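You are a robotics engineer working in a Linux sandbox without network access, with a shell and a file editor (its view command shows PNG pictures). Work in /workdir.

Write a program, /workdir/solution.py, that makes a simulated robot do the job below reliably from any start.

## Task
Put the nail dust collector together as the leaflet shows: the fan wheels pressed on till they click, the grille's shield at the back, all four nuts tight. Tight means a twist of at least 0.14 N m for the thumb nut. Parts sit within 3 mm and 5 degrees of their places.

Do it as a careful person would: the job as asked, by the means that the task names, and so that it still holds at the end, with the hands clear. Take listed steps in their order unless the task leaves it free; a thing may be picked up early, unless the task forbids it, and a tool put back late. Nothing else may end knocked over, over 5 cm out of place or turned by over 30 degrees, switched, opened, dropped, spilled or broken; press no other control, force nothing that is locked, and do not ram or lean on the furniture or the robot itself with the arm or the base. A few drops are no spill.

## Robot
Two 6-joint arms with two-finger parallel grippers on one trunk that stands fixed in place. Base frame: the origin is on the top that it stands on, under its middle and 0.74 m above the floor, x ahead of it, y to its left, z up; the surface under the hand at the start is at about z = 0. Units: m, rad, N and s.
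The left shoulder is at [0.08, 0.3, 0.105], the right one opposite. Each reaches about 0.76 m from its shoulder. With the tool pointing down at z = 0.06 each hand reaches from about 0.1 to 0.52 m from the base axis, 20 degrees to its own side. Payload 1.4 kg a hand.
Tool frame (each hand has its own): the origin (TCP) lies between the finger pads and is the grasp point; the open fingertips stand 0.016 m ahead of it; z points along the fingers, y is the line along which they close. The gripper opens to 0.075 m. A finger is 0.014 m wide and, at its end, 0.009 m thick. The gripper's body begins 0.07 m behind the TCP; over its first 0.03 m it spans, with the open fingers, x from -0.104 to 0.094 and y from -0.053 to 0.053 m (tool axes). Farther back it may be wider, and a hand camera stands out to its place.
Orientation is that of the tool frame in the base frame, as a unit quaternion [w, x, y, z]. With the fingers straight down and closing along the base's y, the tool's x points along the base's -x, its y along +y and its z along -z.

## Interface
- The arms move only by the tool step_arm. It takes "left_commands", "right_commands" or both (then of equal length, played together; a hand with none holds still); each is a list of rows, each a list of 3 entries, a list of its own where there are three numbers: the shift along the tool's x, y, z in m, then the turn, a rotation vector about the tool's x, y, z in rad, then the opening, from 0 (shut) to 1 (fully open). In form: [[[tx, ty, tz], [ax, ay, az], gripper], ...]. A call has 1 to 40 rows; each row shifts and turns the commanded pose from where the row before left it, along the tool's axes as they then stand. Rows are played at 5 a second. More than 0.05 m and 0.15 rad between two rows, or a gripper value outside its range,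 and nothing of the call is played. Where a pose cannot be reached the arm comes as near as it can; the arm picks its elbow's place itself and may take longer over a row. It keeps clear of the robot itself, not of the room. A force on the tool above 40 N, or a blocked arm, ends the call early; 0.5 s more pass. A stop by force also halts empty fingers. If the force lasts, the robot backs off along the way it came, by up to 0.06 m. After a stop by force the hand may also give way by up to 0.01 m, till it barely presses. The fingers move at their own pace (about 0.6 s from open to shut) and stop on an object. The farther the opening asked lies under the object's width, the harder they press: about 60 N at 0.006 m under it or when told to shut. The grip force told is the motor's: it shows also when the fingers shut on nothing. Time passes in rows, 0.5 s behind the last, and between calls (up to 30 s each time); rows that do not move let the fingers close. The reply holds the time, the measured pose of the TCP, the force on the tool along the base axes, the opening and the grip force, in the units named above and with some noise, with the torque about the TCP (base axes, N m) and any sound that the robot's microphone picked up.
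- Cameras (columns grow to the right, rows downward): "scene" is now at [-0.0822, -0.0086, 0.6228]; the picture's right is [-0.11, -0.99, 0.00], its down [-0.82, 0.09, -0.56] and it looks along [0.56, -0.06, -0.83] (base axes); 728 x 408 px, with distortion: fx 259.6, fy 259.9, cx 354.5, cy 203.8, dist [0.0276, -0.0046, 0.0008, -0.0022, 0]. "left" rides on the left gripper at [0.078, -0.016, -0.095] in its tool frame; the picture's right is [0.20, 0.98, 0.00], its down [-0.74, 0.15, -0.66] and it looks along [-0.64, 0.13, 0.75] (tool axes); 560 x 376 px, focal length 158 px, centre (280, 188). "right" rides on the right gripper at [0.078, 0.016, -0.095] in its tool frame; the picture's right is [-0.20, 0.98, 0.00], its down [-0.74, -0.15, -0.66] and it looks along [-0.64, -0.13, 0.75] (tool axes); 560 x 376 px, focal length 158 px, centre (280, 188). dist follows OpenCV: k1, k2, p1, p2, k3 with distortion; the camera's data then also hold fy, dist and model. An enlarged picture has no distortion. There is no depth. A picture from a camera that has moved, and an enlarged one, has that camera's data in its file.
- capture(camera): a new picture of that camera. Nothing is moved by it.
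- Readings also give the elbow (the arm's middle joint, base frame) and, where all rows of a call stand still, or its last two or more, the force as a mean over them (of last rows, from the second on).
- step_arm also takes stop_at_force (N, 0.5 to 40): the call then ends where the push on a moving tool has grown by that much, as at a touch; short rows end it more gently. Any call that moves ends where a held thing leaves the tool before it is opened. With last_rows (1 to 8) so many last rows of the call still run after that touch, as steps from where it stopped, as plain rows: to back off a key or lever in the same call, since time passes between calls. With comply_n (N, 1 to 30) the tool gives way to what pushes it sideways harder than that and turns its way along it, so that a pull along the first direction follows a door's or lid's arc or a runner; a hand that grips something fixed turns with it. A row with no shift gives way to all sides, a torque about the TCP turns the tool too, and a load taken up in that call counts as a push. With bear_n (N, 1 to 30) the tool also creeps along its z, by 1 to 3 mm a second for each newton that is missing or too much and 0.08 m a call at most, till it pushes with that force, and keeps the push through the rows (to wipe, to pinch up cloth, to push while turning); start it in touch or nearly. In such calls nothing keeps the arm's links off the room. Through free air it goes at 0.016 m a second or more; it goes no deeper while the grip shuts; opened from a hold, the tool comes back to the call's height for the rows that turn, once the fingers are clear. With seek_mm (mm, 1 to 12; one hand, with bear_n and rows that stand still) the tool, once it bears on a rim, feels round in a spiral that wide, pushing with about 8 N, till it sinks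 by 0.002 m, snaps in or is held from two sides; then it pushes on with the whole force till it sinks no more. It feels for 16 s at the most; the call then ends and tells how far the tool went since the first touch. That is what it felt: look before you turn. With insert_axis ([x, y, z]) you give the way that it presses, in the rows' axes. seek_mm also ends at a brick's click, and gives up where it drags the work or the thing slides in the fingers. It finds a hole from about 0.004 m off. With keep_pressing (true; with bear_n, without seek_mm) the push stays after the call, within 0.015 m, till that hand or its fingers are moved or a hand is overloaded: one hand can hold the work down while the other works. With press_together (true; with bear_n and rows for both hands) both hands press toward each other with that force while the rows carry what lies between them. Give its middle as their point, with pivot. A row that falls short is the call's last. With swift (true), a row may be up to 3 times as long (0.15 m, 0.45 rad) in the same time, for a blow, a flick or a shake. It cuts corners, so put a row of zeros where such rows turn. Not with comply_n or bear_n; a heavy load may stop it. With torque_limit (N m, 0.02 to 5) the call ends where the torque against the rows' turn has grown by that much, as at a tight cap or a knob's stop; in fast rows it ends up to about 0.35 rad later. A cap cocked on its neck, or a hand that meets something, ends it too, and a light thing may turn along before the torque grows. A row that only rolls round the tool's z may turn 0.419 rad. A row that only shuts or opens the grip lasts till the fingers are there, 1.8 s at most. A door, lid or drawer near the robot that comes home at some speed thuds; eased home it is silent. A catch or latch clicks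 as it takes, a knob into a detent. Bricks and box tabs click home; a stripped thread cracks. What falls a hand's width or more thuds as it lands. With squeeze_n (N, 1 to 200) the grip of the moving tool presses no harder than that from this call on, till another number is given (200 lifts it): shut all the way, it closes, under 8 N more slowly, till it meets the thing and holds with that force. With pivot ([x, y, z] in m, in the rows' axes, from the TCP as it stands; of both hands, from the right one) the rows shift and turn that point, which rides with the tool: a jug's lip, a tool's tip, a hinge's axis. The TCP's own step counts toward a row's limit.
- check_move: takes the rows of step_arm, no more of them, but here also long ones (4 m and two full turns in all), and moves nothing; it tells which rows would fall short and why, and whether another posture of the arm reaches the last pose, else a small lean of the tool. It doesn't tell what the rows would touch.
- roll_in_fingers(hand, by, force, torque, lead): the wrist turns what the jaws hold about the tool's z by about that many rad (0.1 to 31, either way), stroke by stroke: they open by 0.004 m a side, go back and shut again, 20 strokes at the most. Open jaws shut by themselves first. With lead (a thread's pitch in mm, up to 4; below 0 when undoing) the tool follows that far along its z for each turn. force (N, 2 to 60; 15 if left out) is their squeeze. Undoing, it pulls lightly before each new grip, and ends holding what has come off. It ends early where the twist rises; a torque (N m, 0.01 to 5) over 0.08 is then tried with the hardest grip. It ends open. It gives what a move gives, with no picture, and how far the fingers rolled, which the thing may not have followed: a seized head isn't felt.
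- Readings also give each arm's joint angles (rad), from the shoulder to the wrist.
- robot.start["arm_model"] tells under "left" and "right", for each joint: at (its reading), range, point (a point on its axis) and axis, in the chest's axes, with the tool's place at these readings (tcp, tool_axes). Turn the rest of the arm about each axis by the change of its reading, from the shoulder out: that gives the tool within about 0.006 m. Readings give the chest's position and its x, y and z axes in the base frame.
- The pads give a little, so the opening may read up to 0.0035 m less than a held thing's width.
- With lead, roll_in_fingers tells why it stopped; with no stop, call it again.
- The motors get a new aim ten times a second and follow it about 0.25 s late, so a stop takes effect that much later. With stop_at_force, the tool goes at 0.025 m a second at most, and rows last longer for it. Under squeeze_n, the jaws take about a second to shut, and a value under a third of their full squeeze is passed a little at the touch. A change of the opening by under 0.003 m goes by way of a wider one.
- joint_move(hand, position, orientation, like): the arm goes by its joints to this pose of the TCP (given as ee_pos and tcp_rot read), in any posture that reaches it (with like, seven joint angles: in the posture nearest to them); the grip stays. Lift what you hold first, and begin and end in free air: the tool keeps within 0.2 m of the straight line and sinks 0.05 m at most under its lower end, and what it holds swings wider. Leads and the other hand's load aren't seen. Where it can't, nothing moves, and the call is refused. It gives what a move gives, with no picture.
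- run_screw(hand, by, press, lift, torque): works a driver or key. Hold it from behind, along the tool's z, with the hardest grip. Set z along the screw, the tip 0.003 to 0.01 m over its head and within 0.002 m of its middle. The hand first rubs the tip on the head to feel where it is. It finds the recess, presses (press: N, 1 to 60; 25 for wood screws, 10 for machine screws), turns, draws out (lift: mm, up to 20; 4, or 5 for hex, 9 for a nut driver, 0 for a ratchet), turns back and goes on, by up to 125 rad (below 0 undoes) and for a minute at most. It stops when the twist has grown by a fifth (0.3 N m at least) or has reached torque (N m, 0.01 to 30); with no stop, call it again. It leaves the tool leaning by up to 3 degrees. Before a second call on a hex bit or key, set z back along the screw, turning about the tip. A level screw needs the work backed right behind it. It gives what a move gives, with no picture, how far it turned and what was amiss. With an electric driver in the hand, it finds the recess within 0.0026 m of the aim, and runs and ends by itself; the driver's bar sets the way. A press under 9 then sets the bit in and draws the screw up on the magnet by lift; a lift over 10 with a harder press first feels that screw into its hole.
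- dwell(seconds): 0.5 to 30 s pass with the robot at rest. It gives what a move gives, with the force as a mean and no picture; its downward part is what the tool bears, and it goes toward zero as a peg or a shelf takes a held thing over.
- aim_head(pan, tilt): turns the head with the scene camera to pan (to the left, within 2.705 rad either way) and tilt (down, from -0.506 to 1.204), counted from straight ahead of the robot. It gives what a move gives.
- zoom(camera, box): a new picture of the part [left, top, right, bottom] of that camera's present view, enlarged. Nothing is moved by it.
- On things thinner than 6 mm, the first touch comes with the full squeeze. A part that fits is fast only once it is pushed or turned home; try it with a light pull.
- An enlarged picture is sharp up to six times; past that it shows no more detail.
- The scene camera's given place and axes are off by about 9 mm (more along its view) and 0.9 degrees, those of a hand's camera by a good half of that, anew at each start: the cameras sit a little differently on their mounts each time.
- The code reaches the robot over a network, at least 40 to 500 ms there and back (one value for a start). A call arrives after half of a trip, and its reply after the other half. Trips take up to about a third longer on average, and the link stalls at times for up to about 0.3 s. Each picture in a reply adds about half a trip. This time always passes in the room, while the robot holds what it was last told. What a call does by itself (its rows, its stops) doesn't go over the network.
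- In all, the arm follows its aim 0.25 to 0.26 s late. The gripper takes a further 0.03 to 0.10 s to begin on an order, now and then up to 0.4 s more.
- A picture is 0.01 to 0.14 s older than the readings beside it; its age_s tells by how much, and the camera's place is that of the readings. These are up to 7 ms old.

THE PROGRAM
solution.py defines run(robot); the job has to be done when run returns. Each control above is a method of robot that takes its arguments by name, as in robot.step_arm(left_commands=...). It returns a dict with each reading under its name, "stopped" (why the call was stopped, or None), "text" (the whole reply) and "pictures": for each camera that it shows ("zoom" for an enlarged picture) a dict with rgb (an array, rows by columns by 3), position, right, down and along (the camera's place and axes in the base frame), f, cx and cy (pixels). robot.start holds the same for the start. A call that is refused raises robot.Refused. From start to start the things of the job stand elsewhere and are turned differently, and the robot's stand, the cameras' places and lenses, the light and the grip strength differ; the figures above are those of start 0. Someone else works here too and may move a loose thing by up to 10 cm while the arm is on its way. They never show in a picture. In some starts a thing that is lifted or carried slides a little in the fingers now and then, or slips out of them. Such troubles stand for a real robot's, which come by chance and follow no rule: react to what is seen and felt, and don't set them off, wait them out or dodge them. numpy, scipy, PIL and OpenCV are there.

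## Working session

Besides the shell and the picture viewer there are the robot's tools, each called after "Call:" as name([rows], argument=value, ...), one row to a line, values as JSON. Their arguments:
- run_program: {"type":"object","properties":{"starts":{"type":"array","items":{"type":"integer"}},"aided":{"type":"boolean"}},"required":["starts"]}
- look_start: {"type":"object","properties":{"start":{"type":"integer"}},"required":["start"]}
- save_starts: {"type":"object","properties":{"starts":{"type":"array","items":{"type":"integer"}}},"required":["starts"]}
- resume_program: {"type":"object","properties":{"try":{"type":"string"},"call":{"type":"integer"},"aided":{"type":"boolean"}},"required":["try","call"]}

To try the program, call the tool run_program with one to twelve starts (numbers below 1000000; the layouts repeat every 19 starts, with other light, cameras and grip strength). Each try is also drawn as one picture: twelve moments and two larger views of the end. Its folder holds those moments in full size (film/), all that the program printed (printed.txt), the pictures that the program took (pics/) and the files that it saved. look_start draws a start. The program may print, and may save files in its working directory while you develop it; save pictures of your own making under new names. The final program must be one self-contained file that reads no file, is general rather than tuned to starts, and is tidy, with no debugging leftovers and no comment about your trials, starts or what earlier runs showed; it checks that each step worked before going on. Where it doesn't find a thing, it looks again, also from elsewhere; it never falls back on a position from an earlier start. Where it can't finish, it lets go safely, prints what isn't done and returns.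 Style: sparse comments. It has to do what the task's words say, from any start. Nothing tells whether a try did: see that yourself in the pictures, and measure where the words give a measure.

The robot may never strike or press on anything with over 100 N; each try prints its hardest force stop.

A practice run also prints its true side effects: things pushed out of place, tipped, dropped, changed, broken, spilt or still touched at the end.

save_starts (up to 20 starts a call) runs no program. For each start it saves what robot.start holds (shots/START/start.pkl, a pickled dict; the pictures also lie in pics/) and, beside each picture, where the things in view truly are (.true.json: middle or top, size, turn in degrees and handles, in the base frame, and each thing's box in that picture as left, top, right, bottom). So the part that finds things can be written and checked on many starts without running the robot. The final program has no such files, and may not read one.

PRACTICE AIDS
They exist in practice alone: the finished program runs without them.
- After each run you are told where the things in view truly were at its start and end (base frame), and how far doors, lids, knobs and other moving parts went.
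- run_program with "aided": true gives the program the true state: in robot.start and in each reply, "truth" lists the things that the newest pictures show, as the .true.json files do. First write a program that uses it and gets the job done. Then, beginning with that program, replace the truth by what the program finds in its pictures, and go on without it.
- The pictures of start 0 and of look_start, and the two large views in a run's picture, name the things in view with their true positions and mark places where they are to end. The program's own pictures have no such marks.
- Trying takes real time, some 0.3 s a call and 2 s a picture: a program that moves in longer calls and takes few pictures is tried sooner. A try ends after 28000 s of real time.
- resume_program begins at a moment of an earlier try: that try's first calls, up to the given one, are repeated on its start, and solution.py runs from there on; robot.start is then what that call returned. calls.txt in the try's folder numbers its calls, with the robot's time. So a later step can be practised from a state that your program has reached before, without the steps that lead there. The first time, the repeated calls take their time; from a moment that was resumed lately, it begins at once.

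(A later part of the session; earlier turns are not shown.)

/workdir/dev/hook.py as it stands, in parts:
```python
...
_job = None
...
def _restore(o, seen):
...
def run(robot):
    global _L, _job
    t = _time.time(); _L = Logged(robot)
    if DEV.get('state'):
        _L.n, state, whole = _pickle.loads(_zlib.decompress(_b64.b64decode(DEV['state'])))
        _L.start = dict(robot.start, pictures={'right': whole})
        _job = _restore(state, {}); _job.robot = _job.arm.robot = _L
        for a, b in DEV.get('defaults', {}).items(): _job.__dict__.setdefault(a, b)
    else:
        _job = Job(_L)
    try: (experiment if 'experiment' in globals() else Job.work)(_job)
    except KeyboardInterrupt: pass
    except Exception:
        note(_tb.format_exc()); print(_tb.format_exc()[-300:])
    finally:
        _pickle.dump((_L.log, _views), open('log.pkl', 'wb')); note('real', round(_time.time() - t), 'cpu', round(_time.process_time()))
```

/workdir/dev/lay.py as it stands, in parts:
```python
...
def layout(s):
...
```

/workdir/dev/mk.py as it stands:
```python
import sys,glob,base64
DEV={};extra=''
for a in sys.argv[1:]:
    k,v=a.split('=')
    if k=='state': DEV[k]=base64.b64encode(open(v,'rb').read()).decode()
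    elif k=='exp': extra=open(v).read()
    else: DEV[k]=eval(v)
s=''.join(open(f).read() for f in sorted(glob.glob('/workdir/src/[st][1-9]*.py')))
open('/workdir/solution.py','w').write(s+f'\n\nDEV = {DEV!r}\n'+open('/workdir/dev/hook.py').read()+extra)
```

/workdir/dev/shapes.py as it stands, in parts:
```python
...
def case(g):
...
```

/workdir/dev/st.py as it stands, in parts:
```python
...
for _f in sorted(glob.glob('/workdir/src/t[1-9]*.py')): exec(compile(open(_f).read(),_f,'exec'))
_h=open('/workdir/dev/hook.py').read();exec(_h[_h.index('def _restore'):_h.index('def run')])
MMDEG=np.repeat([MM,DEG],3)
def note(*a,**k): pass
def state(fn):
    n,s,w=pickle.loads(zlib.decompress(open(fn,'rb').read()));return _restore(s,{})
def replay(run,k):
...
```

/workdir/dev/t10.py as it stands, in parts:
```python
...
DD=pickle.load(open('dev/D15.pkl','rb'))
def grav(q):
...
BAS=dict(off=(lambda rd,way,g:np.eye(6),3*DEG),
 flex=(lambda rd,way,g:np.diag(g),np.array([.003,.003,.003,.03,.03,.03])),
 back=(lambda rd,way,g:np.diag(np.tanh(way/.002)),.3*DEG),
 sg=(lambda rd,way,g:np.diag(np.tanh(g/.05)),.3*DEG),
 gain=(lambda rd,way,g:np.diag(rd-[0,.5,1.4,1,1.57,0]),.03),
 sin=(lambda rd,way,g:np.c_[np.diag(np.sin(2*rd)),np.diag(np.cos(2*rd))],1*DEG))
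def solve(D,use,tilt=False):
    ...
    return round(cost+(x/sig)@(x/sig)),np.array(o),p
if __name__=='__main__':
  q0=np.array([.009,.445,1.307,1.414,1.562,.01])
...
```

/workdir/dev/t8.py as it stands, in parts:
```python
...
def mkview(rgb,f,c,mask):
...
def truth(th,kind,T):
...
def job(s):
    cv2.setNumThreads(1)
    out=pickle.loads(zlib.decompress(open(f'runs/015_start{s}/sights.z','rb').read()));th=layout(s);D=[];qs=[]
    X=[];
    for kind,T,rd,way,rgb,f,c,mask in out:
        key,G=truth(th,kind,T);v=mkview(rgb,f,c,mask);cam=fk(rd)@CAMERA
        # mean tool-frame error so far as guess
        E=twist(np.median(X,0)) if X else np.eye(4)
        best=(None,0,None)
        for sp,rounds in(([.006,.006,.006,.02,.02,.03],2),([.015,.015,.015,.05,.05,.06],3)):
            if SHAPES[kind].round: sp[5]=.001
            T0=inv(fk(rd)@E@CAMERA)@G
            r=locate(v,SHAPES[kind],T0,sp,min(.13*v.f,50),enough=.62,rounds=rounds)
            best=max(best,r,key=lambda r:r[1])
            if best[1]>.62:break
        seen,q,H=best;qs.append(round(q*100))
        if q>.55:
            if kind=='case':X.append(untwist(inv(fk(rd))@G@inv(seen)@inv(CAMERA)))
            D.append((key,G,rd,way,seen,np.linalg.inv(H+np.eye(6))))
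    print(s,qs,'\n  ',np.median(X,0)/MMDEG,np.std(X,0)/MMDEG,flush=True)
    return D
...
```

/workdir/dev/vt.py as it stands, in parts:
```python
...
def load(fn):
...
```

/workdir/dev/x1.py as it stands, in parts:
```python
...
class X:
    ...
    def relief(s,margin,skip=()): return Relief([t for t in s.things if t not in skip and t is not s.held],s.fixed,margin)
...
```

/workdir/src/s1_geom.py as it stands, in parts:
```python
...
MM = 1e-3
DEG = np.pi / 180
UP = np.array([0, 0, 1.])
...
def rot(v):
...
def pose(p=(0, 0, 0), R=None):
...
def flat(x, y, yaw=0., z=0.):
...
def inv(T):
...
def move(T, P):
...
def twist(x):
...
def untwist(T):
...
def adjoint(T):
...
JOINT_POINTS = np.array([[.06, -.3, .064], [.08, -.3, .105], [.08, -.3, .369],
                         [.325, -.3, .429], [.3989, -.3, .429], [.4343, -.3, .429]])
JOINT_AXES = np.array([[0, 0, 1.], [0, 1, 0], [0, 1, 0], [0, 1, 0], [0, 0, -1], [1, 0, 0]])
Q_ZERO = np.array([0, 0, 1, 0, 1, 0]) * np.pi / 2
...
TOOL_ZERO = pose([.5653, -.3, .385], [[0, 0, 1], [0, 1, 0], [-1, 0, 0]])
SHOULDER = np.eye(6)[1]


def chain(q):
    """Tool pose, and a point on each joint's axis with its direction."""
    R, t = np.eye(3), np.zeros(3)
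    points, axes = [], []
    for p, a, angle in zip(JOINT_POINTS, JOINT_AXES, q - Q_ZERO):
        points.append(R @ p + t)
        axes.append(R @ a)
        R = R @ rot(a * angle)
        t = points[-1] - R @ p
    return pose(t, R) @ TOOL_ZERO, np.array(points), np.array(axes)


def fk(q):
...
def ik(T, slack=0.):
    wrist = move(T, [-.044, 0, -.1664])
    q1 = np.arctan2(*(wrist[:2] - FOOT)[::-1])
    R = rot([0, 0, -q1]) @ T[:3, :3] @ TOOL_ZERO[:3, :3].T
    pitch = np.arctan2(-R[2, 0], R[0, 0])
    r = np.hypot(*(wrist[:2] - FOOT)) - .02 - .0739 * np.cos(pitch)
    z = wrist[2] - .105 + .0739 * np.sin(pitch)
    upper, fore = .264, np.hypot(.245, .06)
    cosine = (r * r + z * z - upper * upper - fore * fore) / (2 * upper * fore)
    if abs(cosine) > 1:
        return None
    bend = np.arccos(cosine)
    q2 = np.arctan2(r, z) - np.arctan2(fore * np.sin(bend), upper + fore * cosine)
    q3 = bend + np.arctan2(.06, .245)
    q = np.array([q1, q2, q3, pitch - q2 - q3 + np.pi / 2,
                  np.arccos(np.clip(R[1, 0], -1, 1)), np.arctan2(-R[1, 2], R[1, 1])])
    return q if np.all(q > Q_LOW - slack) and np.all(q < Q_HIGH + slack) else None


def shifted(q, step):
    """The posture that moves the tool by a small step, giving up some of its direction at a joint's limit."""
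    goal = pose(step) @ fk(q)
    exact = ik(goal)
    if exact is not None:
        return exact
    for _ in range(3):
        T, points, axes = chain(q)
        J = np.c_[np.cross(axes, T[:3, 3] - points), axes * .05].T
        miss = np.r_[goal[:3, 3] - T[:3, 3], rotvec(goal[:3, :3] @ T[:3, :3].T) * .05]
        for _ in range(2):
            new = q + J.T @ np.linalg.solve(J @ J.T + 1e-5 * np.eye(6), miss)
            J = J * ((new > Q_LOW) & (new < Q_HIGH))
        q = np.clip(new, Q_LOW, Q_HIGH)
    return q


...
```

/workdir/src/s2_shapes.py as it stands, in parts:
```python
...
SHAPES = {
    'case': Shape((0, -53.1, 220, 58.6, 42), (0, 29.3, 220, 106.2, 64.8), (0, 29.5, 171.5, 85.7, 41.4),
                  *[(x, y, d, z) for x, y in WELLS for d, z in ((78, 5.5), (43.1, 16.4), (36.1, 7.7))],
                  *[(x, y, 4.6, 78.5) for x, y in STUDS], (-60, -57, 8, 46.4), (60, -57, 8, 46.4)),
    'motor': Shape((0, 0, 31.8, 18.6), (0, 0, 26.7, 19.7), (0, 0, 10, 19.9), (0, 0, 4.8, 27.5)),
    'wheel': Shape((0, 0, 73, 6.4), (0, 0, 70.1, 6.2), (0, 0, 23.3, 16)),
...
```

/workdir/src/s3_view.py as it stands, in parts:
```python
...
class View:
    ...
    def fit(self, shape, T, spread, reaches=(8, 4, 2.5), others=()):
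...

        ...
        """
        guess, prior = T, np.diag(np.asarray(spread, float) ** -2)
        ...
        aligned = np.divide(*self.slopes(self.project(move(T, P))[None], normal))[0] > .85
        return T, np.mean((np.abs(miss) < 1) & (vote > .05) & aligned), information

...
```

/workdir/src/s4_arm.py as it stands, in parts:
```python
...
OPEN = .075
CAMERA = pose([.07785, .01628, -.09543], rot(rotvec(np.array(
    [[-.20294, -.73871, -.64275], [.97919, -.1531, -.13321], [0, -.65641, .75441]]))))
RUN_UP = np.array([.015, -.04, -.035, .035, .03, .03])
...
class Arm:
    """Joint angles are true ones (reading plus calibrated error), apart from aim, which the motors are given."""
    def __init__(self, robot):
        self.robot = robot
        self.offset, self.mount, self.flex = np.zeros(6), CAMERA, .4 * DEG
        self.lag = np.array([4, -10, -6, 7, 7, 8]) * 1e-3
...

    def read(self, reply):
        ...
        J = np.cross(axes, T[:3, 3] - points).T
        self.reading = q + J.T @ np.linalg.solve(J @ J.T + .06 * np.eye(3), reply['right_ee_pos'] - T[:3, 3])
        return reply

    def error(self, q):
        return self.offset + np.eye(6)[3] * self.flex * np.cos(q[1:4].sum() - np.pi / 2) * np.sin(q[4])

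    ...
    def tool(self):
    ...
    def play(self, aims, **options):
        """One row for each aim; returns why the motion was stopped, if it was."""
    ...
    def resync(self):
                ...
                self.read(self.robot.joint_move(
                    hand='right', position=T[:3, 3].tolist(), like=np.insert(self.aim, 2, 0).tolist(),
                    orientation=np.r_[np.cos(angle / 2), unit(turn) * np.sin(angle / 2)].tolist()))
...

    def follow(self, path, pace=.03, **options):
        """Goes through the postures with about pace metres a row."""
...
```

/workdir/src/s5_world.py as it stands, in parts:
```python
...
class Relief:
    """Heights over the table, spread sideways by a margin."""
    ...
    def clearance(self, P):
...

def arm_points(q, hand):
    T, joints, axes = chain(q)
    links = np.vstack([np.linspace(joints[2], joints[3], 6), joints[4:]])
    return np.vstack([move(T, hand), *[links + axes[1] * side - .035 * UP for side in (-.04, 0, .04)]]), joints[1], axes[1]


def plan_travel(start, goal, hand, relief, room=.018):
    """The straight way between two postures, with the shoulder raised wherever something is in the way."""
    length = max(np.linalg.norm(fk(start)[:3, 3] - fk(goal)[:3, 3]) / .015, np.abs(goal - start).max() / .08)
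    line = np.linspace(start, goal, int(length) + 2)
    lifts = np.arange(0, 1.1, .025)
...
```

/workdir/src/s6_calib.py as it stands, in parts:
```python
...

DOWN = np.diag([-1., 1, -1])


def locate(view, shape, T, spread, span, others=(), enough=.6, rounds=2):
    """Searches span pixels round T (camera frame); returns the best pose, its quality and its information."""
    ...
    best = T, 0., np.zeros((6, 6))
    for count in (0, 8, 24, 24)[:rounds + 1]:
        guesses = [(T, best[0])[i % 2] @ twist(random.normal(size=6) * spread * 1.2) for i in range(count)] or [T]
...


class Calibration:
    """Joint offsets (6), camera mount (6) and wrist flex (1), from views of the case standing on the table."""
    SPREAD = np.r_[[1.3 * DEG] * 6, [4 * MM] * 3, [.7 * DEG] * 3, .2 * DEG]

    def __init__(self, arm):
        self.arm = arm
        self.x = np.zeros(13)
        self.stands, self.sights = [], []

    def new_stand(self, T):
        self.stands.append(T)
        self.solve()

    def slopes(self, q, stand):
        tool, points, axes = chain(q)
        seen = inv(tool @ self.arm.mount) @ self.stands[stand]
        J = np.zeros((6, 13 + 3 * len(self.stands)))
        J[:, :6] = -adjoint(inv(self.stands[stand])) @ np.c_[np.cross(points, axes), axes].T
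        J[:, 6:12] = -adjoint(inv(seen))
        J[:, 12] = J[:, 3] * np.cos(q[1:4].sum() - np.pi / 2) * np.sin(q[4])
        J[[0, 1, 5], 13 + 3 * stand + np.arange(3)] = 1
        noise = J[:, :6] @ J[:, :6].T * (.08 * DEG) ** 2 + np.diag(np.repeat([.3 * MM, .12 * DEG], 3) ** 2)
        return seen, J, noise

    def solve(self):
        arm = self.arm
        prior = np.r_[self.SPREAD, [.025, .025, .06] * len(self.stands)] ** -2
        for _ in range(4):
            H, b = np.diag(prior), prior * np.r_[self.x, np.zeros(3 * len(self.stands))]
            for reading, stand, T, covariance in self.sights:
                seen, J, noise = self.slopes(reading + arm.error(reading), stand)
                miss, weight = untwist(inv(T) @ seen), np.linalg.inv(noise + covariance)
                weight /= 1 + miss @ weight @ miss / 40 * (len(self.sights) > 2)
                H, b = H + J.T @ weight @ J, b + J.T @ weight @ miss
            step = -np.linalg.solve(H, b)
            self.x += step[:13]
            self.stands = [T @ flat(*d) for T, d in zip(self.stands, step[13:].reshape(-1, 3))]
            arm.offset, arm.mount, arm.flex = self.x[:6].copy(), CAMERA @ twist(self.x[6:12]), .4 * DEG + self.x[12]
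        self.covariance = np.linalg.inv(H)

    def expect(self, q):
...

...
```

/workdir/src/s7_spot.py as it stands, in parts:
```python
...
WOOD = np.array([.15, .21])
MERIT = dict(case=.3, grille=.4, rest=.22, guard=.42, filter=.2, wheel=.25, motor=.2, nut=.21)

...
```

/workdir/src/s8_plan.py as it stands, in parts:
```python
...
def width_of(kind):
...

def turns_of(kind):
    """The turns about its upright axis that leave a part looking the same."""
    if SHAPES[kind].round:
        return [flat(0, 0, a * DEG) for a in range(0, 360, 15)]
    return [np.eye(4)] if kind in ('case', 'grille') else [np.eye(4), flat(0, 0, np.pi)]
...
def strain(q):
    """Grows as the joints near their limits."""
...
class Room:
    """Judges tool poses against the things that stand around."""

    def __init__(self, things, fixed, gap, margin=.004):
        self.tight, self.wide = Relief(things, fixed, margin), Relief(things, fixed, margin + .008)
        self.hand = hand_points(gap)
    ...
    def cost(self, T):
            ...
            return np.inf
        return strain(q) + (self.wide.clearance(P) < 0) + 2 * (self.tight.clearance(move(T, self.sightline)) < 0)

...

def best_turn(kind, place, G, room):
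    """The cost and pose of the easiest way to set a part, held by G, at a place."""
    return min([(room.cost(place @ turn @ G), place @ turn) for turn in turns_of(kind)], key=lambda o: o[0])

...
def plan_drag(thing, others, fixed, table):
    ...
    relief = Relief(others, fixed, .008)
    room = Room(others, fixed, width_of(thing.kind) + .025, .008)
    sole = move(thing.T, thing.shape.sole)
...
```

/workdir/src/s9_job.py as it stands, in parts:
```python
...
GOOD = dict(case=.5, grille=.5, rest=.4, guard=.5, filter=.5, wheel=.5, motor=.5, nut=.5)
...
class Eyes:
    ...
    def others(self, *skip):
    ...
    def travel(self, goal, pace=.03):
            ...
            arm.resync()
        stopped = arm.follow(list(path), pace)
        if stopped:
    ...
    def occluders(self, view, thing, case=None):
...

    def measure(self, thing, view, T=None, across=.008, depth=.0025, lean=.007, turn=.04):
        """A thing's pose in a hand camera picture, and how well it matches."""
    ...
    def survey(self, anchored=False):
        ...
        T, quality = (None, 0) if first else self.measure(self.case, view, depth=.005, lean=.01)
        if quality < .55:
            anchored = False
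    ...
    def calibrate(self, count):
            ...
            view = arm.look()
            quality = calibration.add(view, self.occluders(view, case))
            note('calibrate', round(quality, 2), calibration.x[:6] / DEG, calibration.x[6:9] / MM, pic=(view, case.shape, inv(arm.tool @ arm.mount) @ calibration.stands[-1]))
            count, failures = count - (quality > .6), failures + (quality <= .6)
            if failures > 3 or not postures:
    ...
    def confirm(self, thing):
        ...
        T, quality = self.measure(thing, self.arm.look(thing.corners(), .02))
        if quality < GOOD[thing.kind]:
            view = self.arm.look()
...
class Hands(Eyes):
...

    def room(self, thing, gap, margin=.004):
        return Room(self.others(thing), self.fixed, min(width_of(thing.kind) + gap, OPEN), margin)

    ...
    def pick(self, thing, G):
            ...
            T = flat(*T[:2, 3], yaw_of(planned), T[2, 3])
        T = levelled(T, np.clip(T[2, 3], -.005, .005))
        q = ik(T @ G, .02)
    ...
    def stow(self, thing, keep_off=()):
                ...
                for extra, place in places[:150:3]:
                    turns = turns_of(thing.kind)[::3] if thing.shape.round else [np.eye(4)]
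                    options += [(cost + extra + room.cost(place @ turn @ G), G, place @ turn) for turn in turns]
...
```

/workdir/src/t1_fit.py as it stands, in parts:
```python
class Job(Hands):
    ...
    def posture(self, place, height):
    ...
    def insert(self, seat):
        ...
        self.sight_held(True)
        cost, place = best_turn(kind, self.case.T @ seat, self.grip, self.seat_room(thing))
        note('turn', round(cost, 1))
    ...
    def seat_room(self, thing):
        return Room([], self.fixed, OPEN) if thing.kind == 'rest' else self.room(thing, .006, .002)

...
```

```bash
cd /workdir; cat > dev/t12.py <<'EOF'
from t10 import *
def gchain(q,d):
    # d[i]: twist applied before joint i (zero-pose coordinates, about the joint's point)
    T=np.eye(4);F=[];Ps=[];As=[]
    for i,(p,a,ang) in enumerate(zip(JOINT_POINTS,JOINT_AXES,q-Q_ZERO)):
        F.append(T@pose(p));T=T@pose(p)@twist(d[i]);Ps.append(T[:3,3]);As.append(T[:3,:3]@a);T=T@pose(R=rot(a*ang))@pose(-p)
    return T@TOOL_ZERO,F,np.array(Ps),np.array(As)
def solve2(D,extra):
    D=[d for d in D if d[0][0] in('case','grille')];use=['off','flex','back']
    keys=sorted({d[0] for d in D});B=[np.hstack([BAS[u][0](d[2],d[3],grav(d[2])) for u in use]) for d in D];n=18
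    sd=np.full((6,6),1e-7);sd[0,:3]=.03
    for i,j in extra:sd[i,j]=.005 if j<3 else 1*DEG
    sig=np.concatenate([np.broadcast_to(BAS[u][1],6) for u in use]+[[4*MM]*3+[.7*DEG]*3,sd.ravel()]+[[.4*MM,.4*MM,.3*DEG]]*len(keys));x=np.zeros(len(sig))
    for it in range(6):
        H=np.diag(sig**-2.);b=x*sig**-2.;cost=0
        for (key,T0,rd,way,seen,cov),Bi in zip(D,B):
            k=n+42+3*keys.index(key);S=T0@flat(*x[k:k+3]);tool,F,P,A=gchain(rd+Bi@x[:n],x[n+6:n+42].reshape(6,6));pred=inv(tool@CAMERA@twist(x[n:n+6]))@S
            J=np.zeros((6,len(x)));J[:,:n]=-adjoint(inv(S))@np.c_[np.cross(P,A),A].T@Bi;J[:,n:n+6]=-adjoint(inv(pred));J[:,n+6:n+42]=np.hstack([-adjoint(inv(S)@f) for f in F]);J[[0,1,5],k+np.arange(3)]=1
            m=untwist(inv(seen)@pred);W=np.linalg.inv(cov+np.diag(np.repeat([.4*MM,.12*DEG],3)**2));c=m@W@m;W=W/(1+c/20*(it>2));cost+=20*np.log(1+c/20)
            H+=J.T@W@J;b+=J.T@W@m
        x-=np.linalg.solve(H,b)
    d=x[n+6:n+42].reshape(6,6)
    return round(cost+(x/sig)@(x/sig)),[round(d[i,j]/MMDEG[j],1) for i,j in extra],x
for s,D in DD.items():
    ex=[];out=f'{s}: {solve2(D,[])[0]}'
    for r in range(2):
        o=sorted([(solve2(D,ex+[(i,j)])[:2],(i,j)) for i in range(6) for j in range(6) if (i,j) not in ex and not(i==0 and j<3) and(j<3 or not JOINT_AXES[i,j-3])]);ex.append(o[0][1]);out+=' | '+' '.join(f'{ij}:{c}({v[-1]})' for (c,v),ij in o[:3])
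    print(out,flush=True)
log,_=pickle.load(open('runs/015_start14/log.pkl','rb'));print({k:v for k,v in log[0][3].items() if 'chest' in k})
EOF
time OMP_NUM_THREADS=1 python3 dev/t12.py
```

```text
2: 338 | (5, 1):324(-2.1) (0, 3):326(0.4) (5, 5):331(1.8) | (2, 2):321(-1.5) (4, 2):321(-1.8) (5, 2):321(-1.8)
0: 125 | (3, 0):110(-3.5) (4, 2):113(-3.7) (5, 2):113(-3.7) | (0, 4):104(-0.8) (2, 3):108(0.1) (2, 5):109(-0.1)
7: 147 | (4, 2):131(-4.8) (5, 2):131(-4.8) (3, 0):132(-3.5) | (0, 4):119(-1.0) (2, 5):125(-0.3) (0, 3):129(-0.1)
9: 257 | (2, 3):245(0.4) (0, 4):248(-0.8) (4, 2):249(-3.4) | (0, 4):239(-0.7) (4, 2):239(-2.9) (5, 2):239(-2.9)
11: 262 | (4, 3):250(0.3) (0, 4):251(-1.0) (1, 1):251(2.4) | (0, 4):239(-1.0) (5, 1):241(-1.8) (1, 0):246(-2.7)
14: 293 | (0, 4):244(-2.1) (1, 3):280(-0.6) (3, 3):287(-0.5) | (5, 1):238(-1.3) (3, 3):239(-0.4) (5, 5):241(1.1)
{'chest position': [0.0001, 0.0, 0.1049], 'chest axes': [[1.0, 0.0, 0.0], [0.0, 1.0, 0.0], [0.0, 0.0, 1.0]]}
real	2m7.322s
user	2m7.202s
sys	0m0.068s
```

```bash
cd /workdir; python3 - <<'EOF'
import re
def sub(fn,a,b,cnt=1):
    s=open(fn).read();assert a in s,(fn,a);open(fn,'w').write(s.replace(a,b,cnt))
g='src/s1_geom.py'
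sub(g,"SHOULDER = np.eye(6)[1]\n","SHOULDER = np.eye(6)[1]\n# How far the arm stands from its nominal place; the calibration fills it in.\nSTAND = np.zeros(3)\n")
sub(g,"R, t = np.eye(3), np.zeros(3)\n    points","R, t = np.eye(3), STAND\n    points")
sub(g,"wrist = move(T, [-.044, 0, -.1664])","wrist = move(T, [-.044, 0, -.1664]) - STAND")
sub(g,"def shifted(q, step):",'''def sag(q):
    """How far the links bend beyond the motors under their own weight."""
    T, points, axes = chain(q)
    centres = np.array([points[1:3].mean(0), points[2:4].mean(0), points[4], move(T, [-.03, 0, -.09])])
    masses = np.array([1.2, 1, .4, .9]) * (np.arange(6)[:, None] < [2, 3, 4, 6])
    levers = masses @ centres - masses.sum(1, keepdims=True) * points
    return np.cross(levers, axes)[:, 2] * 9.8 * np.array([0, .07, .08, .2, .3, 0]) * DEG


def shifted(q, step):''')
a='src/s4_arm.py'
sub(a,"self.offset, self.mount, self.flex = np.zeros(6), CAMERA, .4 * DEG","self.offset, self.mount = np.zeros(6), CAMERA")
sub(a,"reply['right_ee_pos'] - T[:3, 3])","reply['right_ee_pos'] + STAND - T[:3, 3])")
sub(a,"return self.offset + np.eye(6)[3] * self.flex * np.cos(q[1:4].sum() - np.pi / 2) * np.sin(q[4])","return self.offset + sag(q)")
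sub(a,"position=T[:3, 3].tolist()","position=(T[:3, 3] - STAND).tolist()")
c='src/s6_calib.py'
s=open(c).read()
s=s[:s.index('class Calibration')]+'''class Calibration:
    """Joint offsets (6), camera mount (6) and height of the stand (1), from views of the case on the table.

    The readings are taken to give the true place of the fingertips in the first posture.
    """
    SPREAD = np.r_[np.array([.5, .7, 1.3, 3.2, 1.8, 3]) * DEG, np.array([4, 4, 6]) * MM, [.5 * DEG] * 3, 3 * MM]

    def __init__(self, arm):
        self.arm, self.home = arm, arm.reading
        self.x = np.zeros(13)
        self.stands, self.sights = [], []
        self.apply()

    def apply(self):
        arm = self.arm
        arm.offset, arm.mount = self.x[:6].copy(), CAMERA @ twist(self.x[6:12])
        STAND[:] = (fk(self.home) - fk(self.home + arm.error(self.home)))[:3, 3] + (self.x[12] - 2 * MM) * UP

    def new_stand(self, T):
        self.stands.append(T)
        self.solve()

    def slopes(self, q, stand):
        tool, points, axes = chain(q)
        T = self.stands[stand]
        seen = inv(tool @ self.arm.mount) @ T
        joints = -adjoint(inv(T)) @ np.c_[np.cross(points, axes), axes].T
        home, points, axes = chain(self.home + self.arm.offset)
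        J = np.zeros((6, 13 + 3 * len(self.stands)))
        J[:, :6], J[:, 6:12], J[2, 12] = joints, -adjoint(inv(seen)), -1
        J[:3, :6] += (np.cross(axes, home[:3, 3] - points) @ T[:3, :3]).T
        J[[0, 1, 5], 13 + 3 * stand + np.arange(3)] = 1
        return seen, J, joints @ joints.T * (.06 * DEG) ** 2 + np.diag(np.repeat([.4 * MM, .15 * DEG], 3) ** 2)

    def solve(self):
        prior = np.r_[self.SPREAD, [.012, .012, .04] * len(self.stands)] ** -2
        for _ in range(4):
            H, b = np.diag(prior), prior * np.r_[self.x, np.zeros(3 * len(self.stands))]
            for reading, stand, T, covariance in self.sights:
                seen, J, noise = self.slopes(reading + self.arm.error(reading), stand)
                miss, weight = untwist(inv(T) @ seen), np.linalg.inv(noise + covariance)
                weight /= 1 + miss @ weight @ miss / 40 * (len(self.sights) > 2)
                H, b = H + J.T @ weight @ J, b + J.T @ weight @ miss
            step = -np.linalg.solve(H, b)
            self.x += step[:13]
            self.stands = [T @ flat(*d) for T, d in zip(self.stands, step[13:].reshape(-1, 3))]
            self.apply()
        self.covariance = np.linalg.inv(H)

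    def expect(self, q):
        seen, J, noise = self.slopes(q, len(self.stands) - 1)
        return seen, np.sqrt(np.diag(J @ self.covariance @ J.T + noise))

    def gain(self, q):
        _, J, noise = self.slopes(q, len(self.stands) - 1)
        return np.linalg.slogdet(np.eye(6) + np.linalg.solve(noise, J @ self.covariance @ J.T))[1]

    def add(self, view, others):
        """Returns whether the case was found in the view."""
        seen, spread = self.expect(self.arm.q)
        span = np.clip(3 * spread[:2].max() * view.f / seen[2, 3], 5, 55)
        spread = spread * 1.2 + np.repeat([MM, .3 * DEG], 3)
        T, quality, information = locate(view, SHAPES['case'], seen, spread, span, others, rounds=4)
        note('sight', round(quality, 2), untwist(inv(seen) @ T) / MMDEG, pic=(view, SHAPES['case'], T))
        if quality > GOOD:
            self.sights.append((self.arm.reading, len(self.stands) - 1, T, np.linalg.inv(information + np.eye(6))))
            self.solve()
        return quality > GOOD
'''
s=s.replace("DOWN = np.diag([-1., 1, -1])\n","DOWN = np.diag([-1., 1, -1])\nGOOD = .45\n").replace("(0, 8, 24, 24)[:rounds + 1]","(0, 8, 24, 24, 24)[:rounds + 1]")
open(c,'w').write(s)
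sub('src/s3_view.py',"""        return T, np.mean((np.abs(miss) < 1) & (vote > .05) & aligned), information""",
"""        found = (np.abs(miss) < 1) & (vote > .05) & aligned
        weakest = np.linalg.eigvals(np.linalg.solve(normal.T @ normal + np.eye(2), normal[found].T @ normal[found]))
        return T, (found.mean() + weakest.real.min()) / 2, information""")
EOF
cat > dev/t13.py <<'EOF'
from t8 import *
from t10 import grav
import io,contextlib
print(sag(np.array([0,.5,1.3,1,1.2,.3]))/DEG,grav(np.array([0,.5,1.3,1,1.2,.3]))*[0,.07,.08,.2,.3,0])
class FA:
    offset=np.zeros(6);mount=CAMERA;reading=np.array([.009,.445,1.307,1.414,1.562,.01])
    error=Arm.error;q=Arm.q
import lib,st
def f(s):
    cv2.setNumThreads(1)
    out=pickle.loads(zlib.decompress(open(f'runs/015_start{s}/sights.z','rb').read()));th=layout(s);res=f'{s}:'
    lg=[];Calibration.add.__globals__['note']=lambda *a,**k:lg.append(a[1]);Calibration.add.__globals__['MMDEG']=MMDEG
    for order in([0,2,3,4,5],[1,6,7,8,9],[10,11,12,13,2],[4,5,6,7,8]):
        arm=FA();STAND[:]=0;c=Calibration(arm);c.new_stand(out[0][1]);t0=time.time()
        for i in order:
            kind,T,rd,way,rgb,f_,ce,mask=out[i];arm.reading=rd;c.add(mkview(rgb,f_,ce,mask),[])
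        res+=f'\n  {np.array(lg[-5:])} {(untwist(inv(truth(th,"case",out[0][1])[1])@c.stands[0])/MMDEG)[[0,1,5]]} {c.x[:6]/DEG} {STAND/MM} {time.time()-t0:.0f}s'
    for kind,T,rd,way,rgb,f_,ce,mask in out[14:]:
        if kind=='case':continue
        G=truth(th,kind,T)[1];arm.reading=rd;cam=fk(arm.q)@arm.mount;v=mkview(rgb,f_,ce,mask);sp=[.008,.008,.004,.01,.01,.001 if kind=='wheel' else .04]
        S,q,_=locate(v,SHAPES[kind],inv(cam)@T,sp,.016*f_/.25);res+=f' {kind[:2]}{q*100:.0f}'+str(((cam@S-G)[:3,3]/MM).round().astype(int).tolist()).replace(' ','')
    return res
if __name__=='__main__':
    for o in Pool(2).map(f,[2,0,7,9,11,14]):print(o)
EOF
time OMP_NUM_THREADS=1 python3 dev/t13.py
```

```text
[ 0.    0.59  0.39  0.08  0.08 -0.  ] [ 0.    0.59  0.39  0.08  0.08 -0.  ]multiprocessing.pool.RemoteTraceback: 
"""
Traceback (most recent call last):
  File "/workdir/dev/t13.py", line 16, in f
    kind,T,rd,way,rgb,f_,ce,mask=out[i];arm.reading=rd;c.add(mkview(rgb,f_,ce,mask),[])
                                                       ~~~~~^^^^^^^^^^^^^^^^^^^^^^^^^^^
  File "/workdir/src/s6_calib.py", line 90, in add
    if quality > GOOD:
       ^^^^^^^^^^^^^^
TypeError: '>' not supported between instances of 'float' and 'dict'
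"""

The above exception was the direct cause of the following exception:

Traceback (most recent call last):
  File "/workdir/dev/t13.py", line 24, in <module>
    for o in Pool(2).map(f,[2,0,7,9,11,14]):print(o)
             ~~~~~~~~~~~^^^^^^^^^^^^^^^^^^^
TypeError: '>' not supported between instances of 'float' and 'dict'

real	0m3.772s
user	0m5.223s
sys	0m0.434s
```

```bash
cd /workdir; sed -i '/^GOOD = dict/d; s/GOOD\[thing.kind\]/GOOD/g; s/GOOD\[.case.\]/GOOD/g' src/s9_job.py src/t1_fit.py; time OMP_NUM_THREADS=1 python3 dev/t13.py
```

```text
[ 0.    0.59  0.39  0.08  0.08 -0.  ] [ 0.    0.59  0.39  0.08  0.08 -0.  ]
2:
  [0.68 0.66 0.69 0.67 0.68] [-2.52  1.42 -0.72] [-0.   -0.72  0.48  5.83 -0.54  3.86] [27.03 -4.29 -5.26] 1s
  [0.74 0.76 0.68 0.64 0.75] [-1.2  -0.57 -0.48] [ 0.   -0.18 -0.69  6.27 -0.57  3.82] [24.14 -4.35 -5.07] 1s
  [0.7  0.73 0.76 0.72 0.67] [-0.68  1.74 -0.29] [-0.   -0.63 -0.21  6.38 -0.47  3.44] [ 26.6   -3.76 -10.72] 1s
  [0.67 0.67 0.75 0.68 0.62] [-1.51  0.37 -0.4 ] [-0.   -0.76  0.1   6.09 -0.45  3.66] [26.62 -3.87 -5.81] 1s gr73[0,-1,-1] gr78[0,-2,-2] gr60[-5,4,-8] gr73[0,-1,-2] gr66[1,1,-1] gr66[-1,-2,-6] gr73[0,-2,-2] gr72[-2,-3,-1] wh56[8,-3,0] wh62[3,0,-4] wh58[0,1,-4] wh60[3,-2,-4] wh58[2,0,-4] wh61[5,-1,-5] gu84[0,-3,1] gu66[-1,-2,3]
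0:
  [0.68 0.73 0.68 0.73 0.65] [-1.2  -0.53 -0.11] [-0.   -0.37 -0.37 -1.81  0.67  3.39] [-7.94 -0.72  0.76] 1s
  [0.73 0.67 0.62 0.61 0.67] [-0.44 -0.65  0.26] [-0.   -0.57 -0.27 -1.76  0.46  3.16] [-7.26 -1.16  0.07] 5s
  [0.64 0.72 0.74 0.7  0.71] [0.78 1.23 1.46] [ 0.   -0.35  0.05 -2.36  0.31  1.99] [-8.55 -0.69 -0.44] 1s
  [0.72 0.65 0.66 0.66 0.62] [-0.84 -0.37  0.17] [-0.   -0.72 -0.78 -1.19  0.5   3.24] [-6.85 -1.1  -2.79] 2s gr62[0,-2,-4] gr65[0,-2,-2] gr63[0,-1,-3] gr65[0,0,-2] gr65[1,0,-3] gr62[2,-6,0] gr61[-1,-1,-2] wh66[-2,2,-1] wh79[0,1,-2] wh82[-2,2,2] wh57[2,-2,0] wh72[0,0,-3] wh81[-1,0,-2] gu75[-1,-5,-4] gu87[-3,-2,-2]
7:
  [0.75 0.81 0.78 0.8  0.72] [ 0.46 -0.26  0.61] [-0.   -0.68 -0.48  0.36 -2.69 -2.02] [ 0.94 -6.24 -2.48] 1s
  [0.75 0.7  0.76 0.72 0.78] [ 0.24 -0.41  0.62] [ 0.   -0.43 -0.78  0.46 -2.64 -1.96] [ 0.07 -6.14 -4.5 ] 1s
  [0.74 0.8  0.77 0.72 0.82] [2.29 1.25 1.49] [-0.   -0.43 -0.59  0.12 -2.89 -2.79] [-0.61 -6.23 -4.36] 1s
  [0.79 0.68 0.73 0.73 0.71] [1.51 0.12 1.22] [-0.   -0.41 -1.93  1.85 -2.82 -2.55] [ 1.46 -6.21 -8.2 ] 1s gr59[-1,-3,-2] gr74[2,-2,-1] gr66[1,-1,0] gr68[3,0,-1] gr60[0,2,0] gr61[1,-2,-2] gr69[1,0,-1] wh64[-3,-3,2] wh82[-1,-3,-3] wh82[-4,-1,1] wh81[0,-2,-2] wh75[-4,-1,0] wh82[0,-2,-1] gu84[1,1,0] gu87[0,1,-2]
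9:
  [0.61 0.77 0.71 0.76 0.66] [-1.6  -0.06 -0.09] [-0.   -0.25 -0.81 -2.32  1.38  0.74] [-11.8    3.35  -0.35] 1s
  [0.72 0.72 0.64 0.66 0.66] [-0.85  0.43  0.19] [ 0.   -0.29 -1.17 -1.69  1.19  0.54] [-10.53   2.94  -5.3 ] 1s
  [0.66 0.71 0.72 0.7  0.76] [-0.36  1.36  0.19] [-0.   -0.1  -1.03 -2.44  1.41  0.5 ] [-13.2    3.58  -2.12] 1s
  [0.76 0.66 0.71 0.66 0.66] [-1.44 -0.49  0.11] [-0.   -0.27 -1.02 -2.07  1.27  0.6 ] [-11.58   3.14  -1.35] 3s gr56[0,-1,-2] gr65[0,-1,-2] gr60[-1,-1,-3] gr57[-2,2,0] gr60[0,3,-2] gr57[-1,-2,-2] gr68[-2,0,-1] gr58[0,-1,-2] wh52[2,0,6] wh59[2,3,-1] wh50[0,5,-1] wh55[3,2,-4] wh45[5,6,0] wh56[1,2,-1] gu62[-8,-4,0] gu71[-5,-1,0]
11:
  [0.63 0.66 0.6  0.74 0.66] [ 2.13 -0.91 -0.82] [-0.   -0.31 -0.29 -1.03  0.1   2.77] [-4.34 -1.86 -0.09] 3s
  [0.73 0.7  0.65 0.6  0.65] [-2.77  3.36  0.65] [ 0.   -0.41  0.23 -1.48 -0.25  1.43] [-4.12 -1.84  2.24] 2s
  [0.75 0.66 0.66 0.6  0.66] [ 0.02  0.64 -0.31] [ 0.   -1.14 -0.28 -0.55 -0.09  2.42] [-2.06 -2.14 -3.76] 2s
  [0.78 0.62 0.71 0.65 0.6 ] [-1.41  1.07 -0.63] [-0.   -0.99  0.28 -1.39 -0.15  2.65] [-3.43 -2.49  0.88] 1s gr66[2,-4,-2] gr60[-1,-5,1] gr70[2,-3,0] gr57[1,-2,-1] gr67[2,-2,-1] gr61[-7,1,6] gr69[1,-2,-2] gr67[2,-4,0] wh67[-1,2,-1] wh70[1,-1,-5] wh66[-3,1,-2] wh62[2,0,-4] wh65[-1,2,-2] wh76[1,0,-4] gu62[4,-7,-6] gu73[0,-2,1]
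14:
  [0.67 0.8  0.8  0.79 0.73] [-1.65  0.02 -0.39] [-0.   -0.35 -0.39  3.09  0.88  3.51] [12.32 -0.03 -1.61] 1s
  [0.78 0.66 0.75 0.71 0.77] [-0.39 -1.03 -0.11] [ 0.   -0.33 -0.62  3.19  0.72  3.33] [11.86 -0.34 -3.46] 1s
  [0.7  0.78 0.76 0.75 0.81] [-0.5   1.41  0.46] [ 0.   -0.51  0.38  2.26  0.66  2.64] [12.02  0.01 -3.16] 1s
  [0.81 0.72 0.71 0.74 0.7 ] [-1.12 -0.81 -0.06] [-0.   -0.44 -0.02  2.79  0.79  3.31] [12.59 -0.12 -0.1 ] 1s gr62[2,-2,-5] gr87[0,-2,-1] gr66[2,0,-1] gr72[1,0,-1] gr71[1,0,-1] gr79[-1,-3,-2] gr76[2,-1,-1] gr71[1,-1,-4] wh70[3,4,1] wh60[4,1,5] wh78[3,5,2] wh74[3,2,0] wh71[4,5,1] wh71[1,6,-1] gu80[-3,-5,-3] gu81[-3,-3,1]
real	0m44.455s
user	1m21.958s
sys	0m0.366s
```

```bash
cd /workdir; cat > dev/ed.py <<'EOF'
import glob
def sub(fn,a,b,cnt=1):
    fn=glob.glob(f'/workdir/src/{fn}*.py')[0];s=open(fn).read();assert a in s,(fn,a);open(fn,'w').write(s.replace(a,b,cnt))
def between(fn,a,b,new):
    fn=glob.glob(f'/workdir/src/{fn}*.py')[0];s=open(fn).read();i=s.index(a);j=s.index(b,i+1) if b else len(s);open(fn,'w').write(s[:i]+new+s[j:])
EOF
cat > /tmp/p.py <<'EOF'
import sys;sys.path.insert(0,'/workdir/dev')
from ed import *
sub('s7',"MERIT = dict(case=.3, grille=.4, rest=.22, guard=.42, filter=.2, wheel=.25, motor=.2, nut=.21)","MERIT = dict(case=.24, grille=.33, rest=.2, guard=.34, filter=.14, wheel=.2, motor=.14, nut=.14)")
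between('s5','def arm_points','def plan_travel','''def arm_points(q, hand):
    """Points on the hand and the links, and the shoulder's place and axis."""
    T, joints, axes = chain(q)
    links = np.vstack([np.linspace(joints[1], joints[2], 7)[3:], np.linspace(joints[2], joints[3], 6), joints[4:]])
    behind = np.cross(UP, axes[1])
    around = [axes[1] * a + behind * b - .035 * UP for a, b in ((-.04, 0), (0, -.04), (.04, 0), (0, .04))]
    return np.vstack([move(T, hand), *[links + step for step in around]]), joints[1], axes[1]


''')
sub('s8',"""    def __init__(self, things, fixed, gap, margin=.004):
        self.tight, self.wide = Relief(things, fixed, margin), Relief(things, fixed, margin + .008)""",
"""    def __init__(self, things, fixed, gap, margins=(.004, .008, .012)):
        self.tight, *self.wider = (Relief(things, fixed, margin) for margin in margins)""")
sub('s8',"""        return strain(q) + (self.wide.clearance(P) < 0) + 2 * (self.tight.clearance(move(T, self.sightline)) < 0)""",
"""        crowded = np.mean([relief.clearance(P) < 0 for relief in self.wider])
        return strain(q) + 1.5 * crowded + 2 * (self.tight.clearance(move(T, self.sightline)) < 0)""")
sub('s8',"Room(others, fixed, width_of(thing.kind) + .025, .008)","Room(others, fixed, width_of(thing.kind) + .025, (.008, .016))")
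sub('s8',"return [flat(0, 0, a * DEG) for a in range(0, 360, 15)]","return [flat(0, 0, a * DEG) for a in range(0, 360, step)]")
sub('s8',"def turns_of(kind):","def turns_of(kind, step=15):")
sub('s8',"def best_turn(kind, place, G, room):","def best_turn(kind, place, G, room, step=15):")
sub('s8',"for turn in turns_of(kind)], key","for turn in turns_of(kind, step)], key")
sub('s9',"""    def room(self, thing, gap, margin=.004):
        return Room(self.others(thing), self.fixed, min(width_of(thing.kind) + gap, OPEN), margin)""",
"""    def room(self, thing, gap, margins=(.004, .008, .012)):
        return Room(self.others(thing), self.fixed, min(width_of(thing.kind) + gap, OPEN), margins)""")
sub('s9',"turns_of(thing.kind)[::3] if","turns_of(thing.kind, 45) if")
sub('t1',"self.room(thing, .006, .002)","self.room(thing, .006, (0, .002, .004, .006))")
sub('t1',"self.grip, self.seat_room(thing))","self.grip, self.seat_room(thing), 3)")
sub('s9',"stopped = arm.follow(list(path), pace)","""# The first joint has some play, so it always arrives from the same side.
        path[-2:, 0] = path[-1, 0] + RUN_UP[0]
        stopped = arm.follow(list(path), pace) or arm.play([arm.aim - [RUN_UP[0] * k, 0, 0, 0, 0, 0] for k in (.5, 1)])""")
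sub('s9',"""            quality = calibration.add(view, self.occluders(view, case))
            note('calibrate', round(quality, 2), calibration.x[:6] / DEG, calibration.x[6:9] / MM, pic=(view, case.shape, inv(arm.tool @ arm.mount) @ calibration.stands[-1]))
            count, failures = count - (quality > .6), failures + (quality <= .6)""",
"""            found = calibration.add(view, self.occluders(view, case))
            note('calibrate', calibration.x[:6] / DEG, calibration.x[6:9] / MM, STAND / MM)
            count, failures = count - found, failures + (not found)""")
sub('s9',"if quality < .55:","if quality < GOOD:")
sub('s9',"across=.008, depth=.0025, lean=.007","across=.008, depth=.0035, lean=.009")
sub('s9',"np.clip(T[2, 3], -.005, .005)","np.clip(T[2, 3], -.007, .007)")
EOF
python3 /tmp/p.py
python3 - <<'EOF'
s=open('/workdir/dev/hook.py').read()
s=s.replace("_job = _restore(state, {}); _job.robot = _job.arm.robot = _L","_job = _restore(state, {}); _job.robot = _job.arm.robot = _L; _job.calibration.apply()")
open('/workdir/dev/hook.py','w').write(s)
s=open('/workdir/dev/st.py').read()
s=s.replace("return _restore(s,{})","j=_restore(s,{});j.calibration.apply();return j")
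open('/workdir/dev/st.py','w').write(s)
EOF
python3 dev/mk.py until=12
```

```text
(no output)
```

Call:
run_program(starts=[2,7], aided=true)

```text
start 2: the program ran to its end; ended at 272 s after 125 calls; force stops 0; side effects: none; picture: runs/016_start2/film.png
truly, at the start (base frame, m): dust collector case middle [0.486, -0.269, 0.041], turned 143.0 degrees; fan motor middle [0.291, 0.009, 0.014], turned -33.0 degrees; pleated filter middle [0.548, -0.476, 0.011], turned 134.0 degrees; fan motor middle [0.264, -0.107, 0.014], turned -133.0 degrees; pleated filter middle [0.657, -0.524, 0.011], turned 145.0 degrees; fan guard middle [0.486, -0.584, 0.011], turned -54.0 degrees; top grille middle [0.317, -0.406, 0.014], turned 141.0 degrees; wrist rest middle [0.713, -0.428, 0.018], turned 135.0 degrees; fan wheel middle [0.19, -0.23, 0.008], turned -34.0 degrees; fan wheel middle [0.063, -0.103, 0.008], turned -21.0 degrees; thumb nut middle [0.348, -0.121, 0.008], turned -135.0 degrees; thumb nut middle [0.403, -0.017, 0.008], turned 113.0 degrees; thumb nut middle [0.231, -0.154, 0.008], turned -58.0 degrees; thumb nut middle [0.171, -0.094, 0.008], turned 83.0 degrees; bamboo tray middle [0.288, 0.391, 0.015], turned 45.0 degrees; dust collector leaflet middle [0.242, -0.609, 0.133], turned 132.0 degrees
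truly, at the end (base frame, m): dust collector case middle [0.392, -0.182, 0.041], turned 111.0 degrees; fan motor middle [0.291, 0.009, 0.014], turned -33.0 degrees; fan motor middle [0.21, -0.029, 0.014], turned -132.0 degrees; pleated filter middle [0.657, -0.524, 0.011], turned 145.0 degrees; fan guard middle [0.486, -0.584, 0.011], turned -54.0 degrees; top grille middle [0.317, -0.406, 0.014], turned 141.0 degrees; wrist rest middle [0.713, -0.428, 0.018], turned 135.0 degrees; fan wheel middle [0.19, -0.23, 0.008], turned -34.0 degrees; fan wheel middle [0.063, -0.103, 0.008], turned -21.0 degrees; thumb nut middle [0.199, 0.044, 0.008], turned -89.0 degrees; thumb nut middle [0.403, -0.017, 0.008], turned 113.0 degrees; thumb nut middle [0.231, -0.154, 0.008], turned -58.0 degrees; thumb nut middle [0.171, -0.094, 0.008], turned 83.0 degrees; bamboo tray middle [0.288, 0.391, 0.015], turned 45.0 degrees
653, in step
    self.insert(seat)
    ~~~~~~~~~~~^^^^^^
  File "solution.py", line 1595, in insert
    self.put_back()
    ~~~~~~~~~~~~~^^
  File "solution.py", line 1567, in put_back
    raise Trouble(f'the {kind} sits badly in the fingers')
<run_path>.Trouble: the motor sits badly in the fingers

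start 7: the program ran to its end; ended at 138 s after 63 calls; force stops 0; side effects: none; picture: runs/016_start7/film.png
truly, at the start (base frame, m): dust collector case middle [0.457, -0.222, 0.041], turned 135.0 degrees; fan motor middle [0.353, -0.077, 0.014], turned 26.0 degrees; pleated filter middle [0.55, -0.402, 0.011], turned 95.0 degrees; fan motor middle [0.081, -0.128, 0.014], turned -100.0 degrees; pleated filter middle [0.642, -0.491, 0.011], turned -137.0 degrees; fan guard middle [0.496, -0.557, 0.011], turned 130.0 degrees; top grille middle [0.337, -0.39, 0.014], turned 138.0 degrees; wrist rest middle [0.708, -0.358, 0.018], turned 145.0 degrees; fan wheel middle [0.202, -0.255, 0.008], turned -92.0 degrees; fan wheel middle [0.232, -0.044, 0.008], turned 146.0 degrees; thumb nut middle [0.41, -0.038, 0.008], turned -77.0 degrees; thumb nut middle [0.369, -0.002, 0.008], turned -5.0 degrees; thumb nut middle [0.195, 0.03, 0.008], turned 167.0 degrees; thumb nut middle [0.298, 0.06, 0.008], turned -170.0 degrees; bamboo tray middle [0.252, 0.426, 0.015], turned 45.0 degrees; dust collector leaflet middle [0.255, -0.587, 0.133], turned 138.0 degrees
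truly, at the end (base frame, m): dust collector case middle [0.457, -0.222, 0.041], turned 135.0 degrees; fan motor middle [0.254, -0.031, 0.014], turned 40.0 degrees; fan motor middle [0.081, -0.128, 0.014], turned -100.0 degrees; pleated filter middle [0.642, -0.491, 0.011], turned -137.0 degrees; fan guard middle [0.496, -0.557, 0.011], turned 130.0 degrees; top grille middle [0.337, -0.39, 0.014], turned 138.0 degrees; wrist rest middle [0.708, -0.358, 0.018], turned 145.0 degrees; fan wheel middle [0.202, -0.255, 0.008], turned -92.0 degrees; fan wheel middle [0.114, 0.072, 0.008], turned -167.0 degrees; thumb nut middle [0.41, -0.038, 0.008], turned -77.0 degrees; thumb nut middle [0.369, -0.002, 0.008], turned -5.0 degrees; thumb nut middle [0.298, 0.06, 0.008], turned -170.0 degrees; bamboo tray middle [0.252, 0.426, 0.015], turned 45.0 degrees
elf.travel(above(q, .025))
    ~~~~~~~~~~~^^^^^^^^^^^^^^^^
  File "solution.py", line 1201, in travel
    raise Trouble(f'the arm was stopped: {stopped}')
<run_path>.Trouble: the arm was stopped: stopped in row 9 (right hand): the held thing left the tool; the commanded pose is now the measured one
```

```bash
cd /workdir; cat > dev/l.sh <<'EOF'
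#!/bin/bash
# l.sh run-prefix [from-line] 
for d in /workdir/runs/$1*; do echo "== $d"; grep -v -e '^  ' -e '^ *$' -e ' survey ' -e ' calibrate ' -e ' sight ' $d/log.txt | sed 's/np.float64//g; s/  */ /g; s/\[ /[/g' | cut -c1-${3:-170} | tail -n ${2:-60}; done
EOF
chmod +x dev/l.sh; dev/l.sh 016
```

```text
== /workdir/runs/016_start2
38 84s measure case 0.67 [2.3 1.3 0. 0.1 0. 1.3] #6
38 84s case place 0.35 20 110 ['motor', 'nut'] 0.6 
38 84s stow motor 1.7 [264.2 -105.4] [214.2 -31.1] 
41 107s measure motor 0.68 [3.6 -2.8 -5.1 -1.3 -0.3 -0.9] #7
44 111s at grasp motor 0.7 [1.1 0. 1.3 -0.2 -0.1 -0. ] [0.1 -0.5 -0.1 0.2 0.2 0.3] 
45 113s grip 29.9 52.8 [1.7 -0. 2. -0. 0.1 -0. ] 
49 119s put [-0.4 2.7 -1.9 0.8 0.1 0.4] 
52 122s stow nut 2.1 [349. -120.8] [203.6 41. ] 
55 126s measure nut 0.58 [0.3 -3. -1. -0.7 -0.7 -0.8] #8
58 133s at grasp nut 0.6 [-0. -0.5 0.1 0. -0.1 0. ] [0. -0.8 -0. 0.2 0.1 0.3] 
59 135s grip 20.3 53.2 [0.5 -0. 0.3 0. 0. 0. ] 
63 141s put [0.8 2.3 -0.7 0.6 -0.4 -0.1] 
75 154s measure case 0.68 [0.1 0. 0.1 0. -0. 0. ] #9
75 154s case place 0.35 20 110 [] 0.6 
78 174s measure case 0.7 [-0.6 0.7 -0.2 0.6 0.1 -0.2] #10
81 179s at grasp case 0.6 [1. -1.3 3.3 0.5 0.2 -0.3] [0.1 -1. 0.1 0.2 0.3 0.4] 
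82 180s grip 9.8 52.9 [0.4 0. 3.1 0. 0.3 -0. ] 
84 185s carried [-2.7 -3.8 19.5 -0.5 -0.1 0.2] 9.799999999999999 
109 232s measure case 0.72 [0.8 -0.2 0.1 -0.1 0.1 -0.1] #14
109 232s CHECKPOINT 0 
109 232s fetch motor [212.5 -28. ] [(1.2), (1.2), (1.2)] 
112 255s measure motor 0.73 [1.9 -1.2 -5.3 -1. 0.2 -0.4] #15
115 260s at grasp motor 0.8 [0.4 -1.4 2. -0.2 0.2 0.1] [0. -0.5 -0.2 0.3 0.2 0.3] 
116 262s grip 30.2 53.0 [0.5 -0. 1.7 -0. 0.3 0. ] 
118 263s held 1 0.64 [1.3 0.4 0.4 -0.1 -0.5 -0. ] #16
118 263s turn inf 
122 268s put [-0.4 1.4 -3.1 0.6 -0.3 0.1] 
125 272s Traceback (most recent call last):
<run_path>.Trouble: the motor sits badly in the fingers
125 272s real 308 cpu 87 
== /workdir/runs/016_start7
38 80s measure case 0.7 [-13.5 1.5 1.1 0.2 0.3 -1.5] #6
38 80s case place 0.31 35 137 ['wheel', 'motor'] 0.4 
38 80s stow wheel 1.9 [228. -47.3] [111.3 66.4] 
41 105s measure wheel 0.78 [0.6 1.7 -0.1 0.5 0.1 0.2] #7
45 111s at grasp wheel 0.7 [0.2 -0.8 -0.3 -0. -0.3 -0.1] [0.3 -0.6 -0.7 0.4 0.4 0.7] 
46 112s grip 22.3 49.9 [-1. 0. -0.7 -0. -0.4 -0. ] 
50 119s put [1.1 3.5 3. 0.8 -0.6 -0.1] 
53 122s stow motor 2.2 [346.2 -78.3] [121.4 -37.1] 
56 127s measure motor 0.84 [3.7 -0.1 -1.6 0.1 -0.3 -0.3] #8
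60 133s at grasp motor 1.1 [-0.6 -0.6 0.1 0. -0.1 -0.2] [0.3 -0.7 -0.5 0.4 0.3 0.7] 
61 134s grip 30.3 50.4 [-0.3 -0. 0.4 0. 0. -0. ] 
63 138s STOPPED step_arm stopped in row 9 (right hand): the held thing left the tool; the commanded pose is now the measured one 
63 138s Traceback (most recent call last):
<run_path>.Trouble: the arm was stopped: stopped in row 9 (right hand): the held thing left the tool; the commanded pose is now the measured one
63 138s real 145 cpu 47 
```

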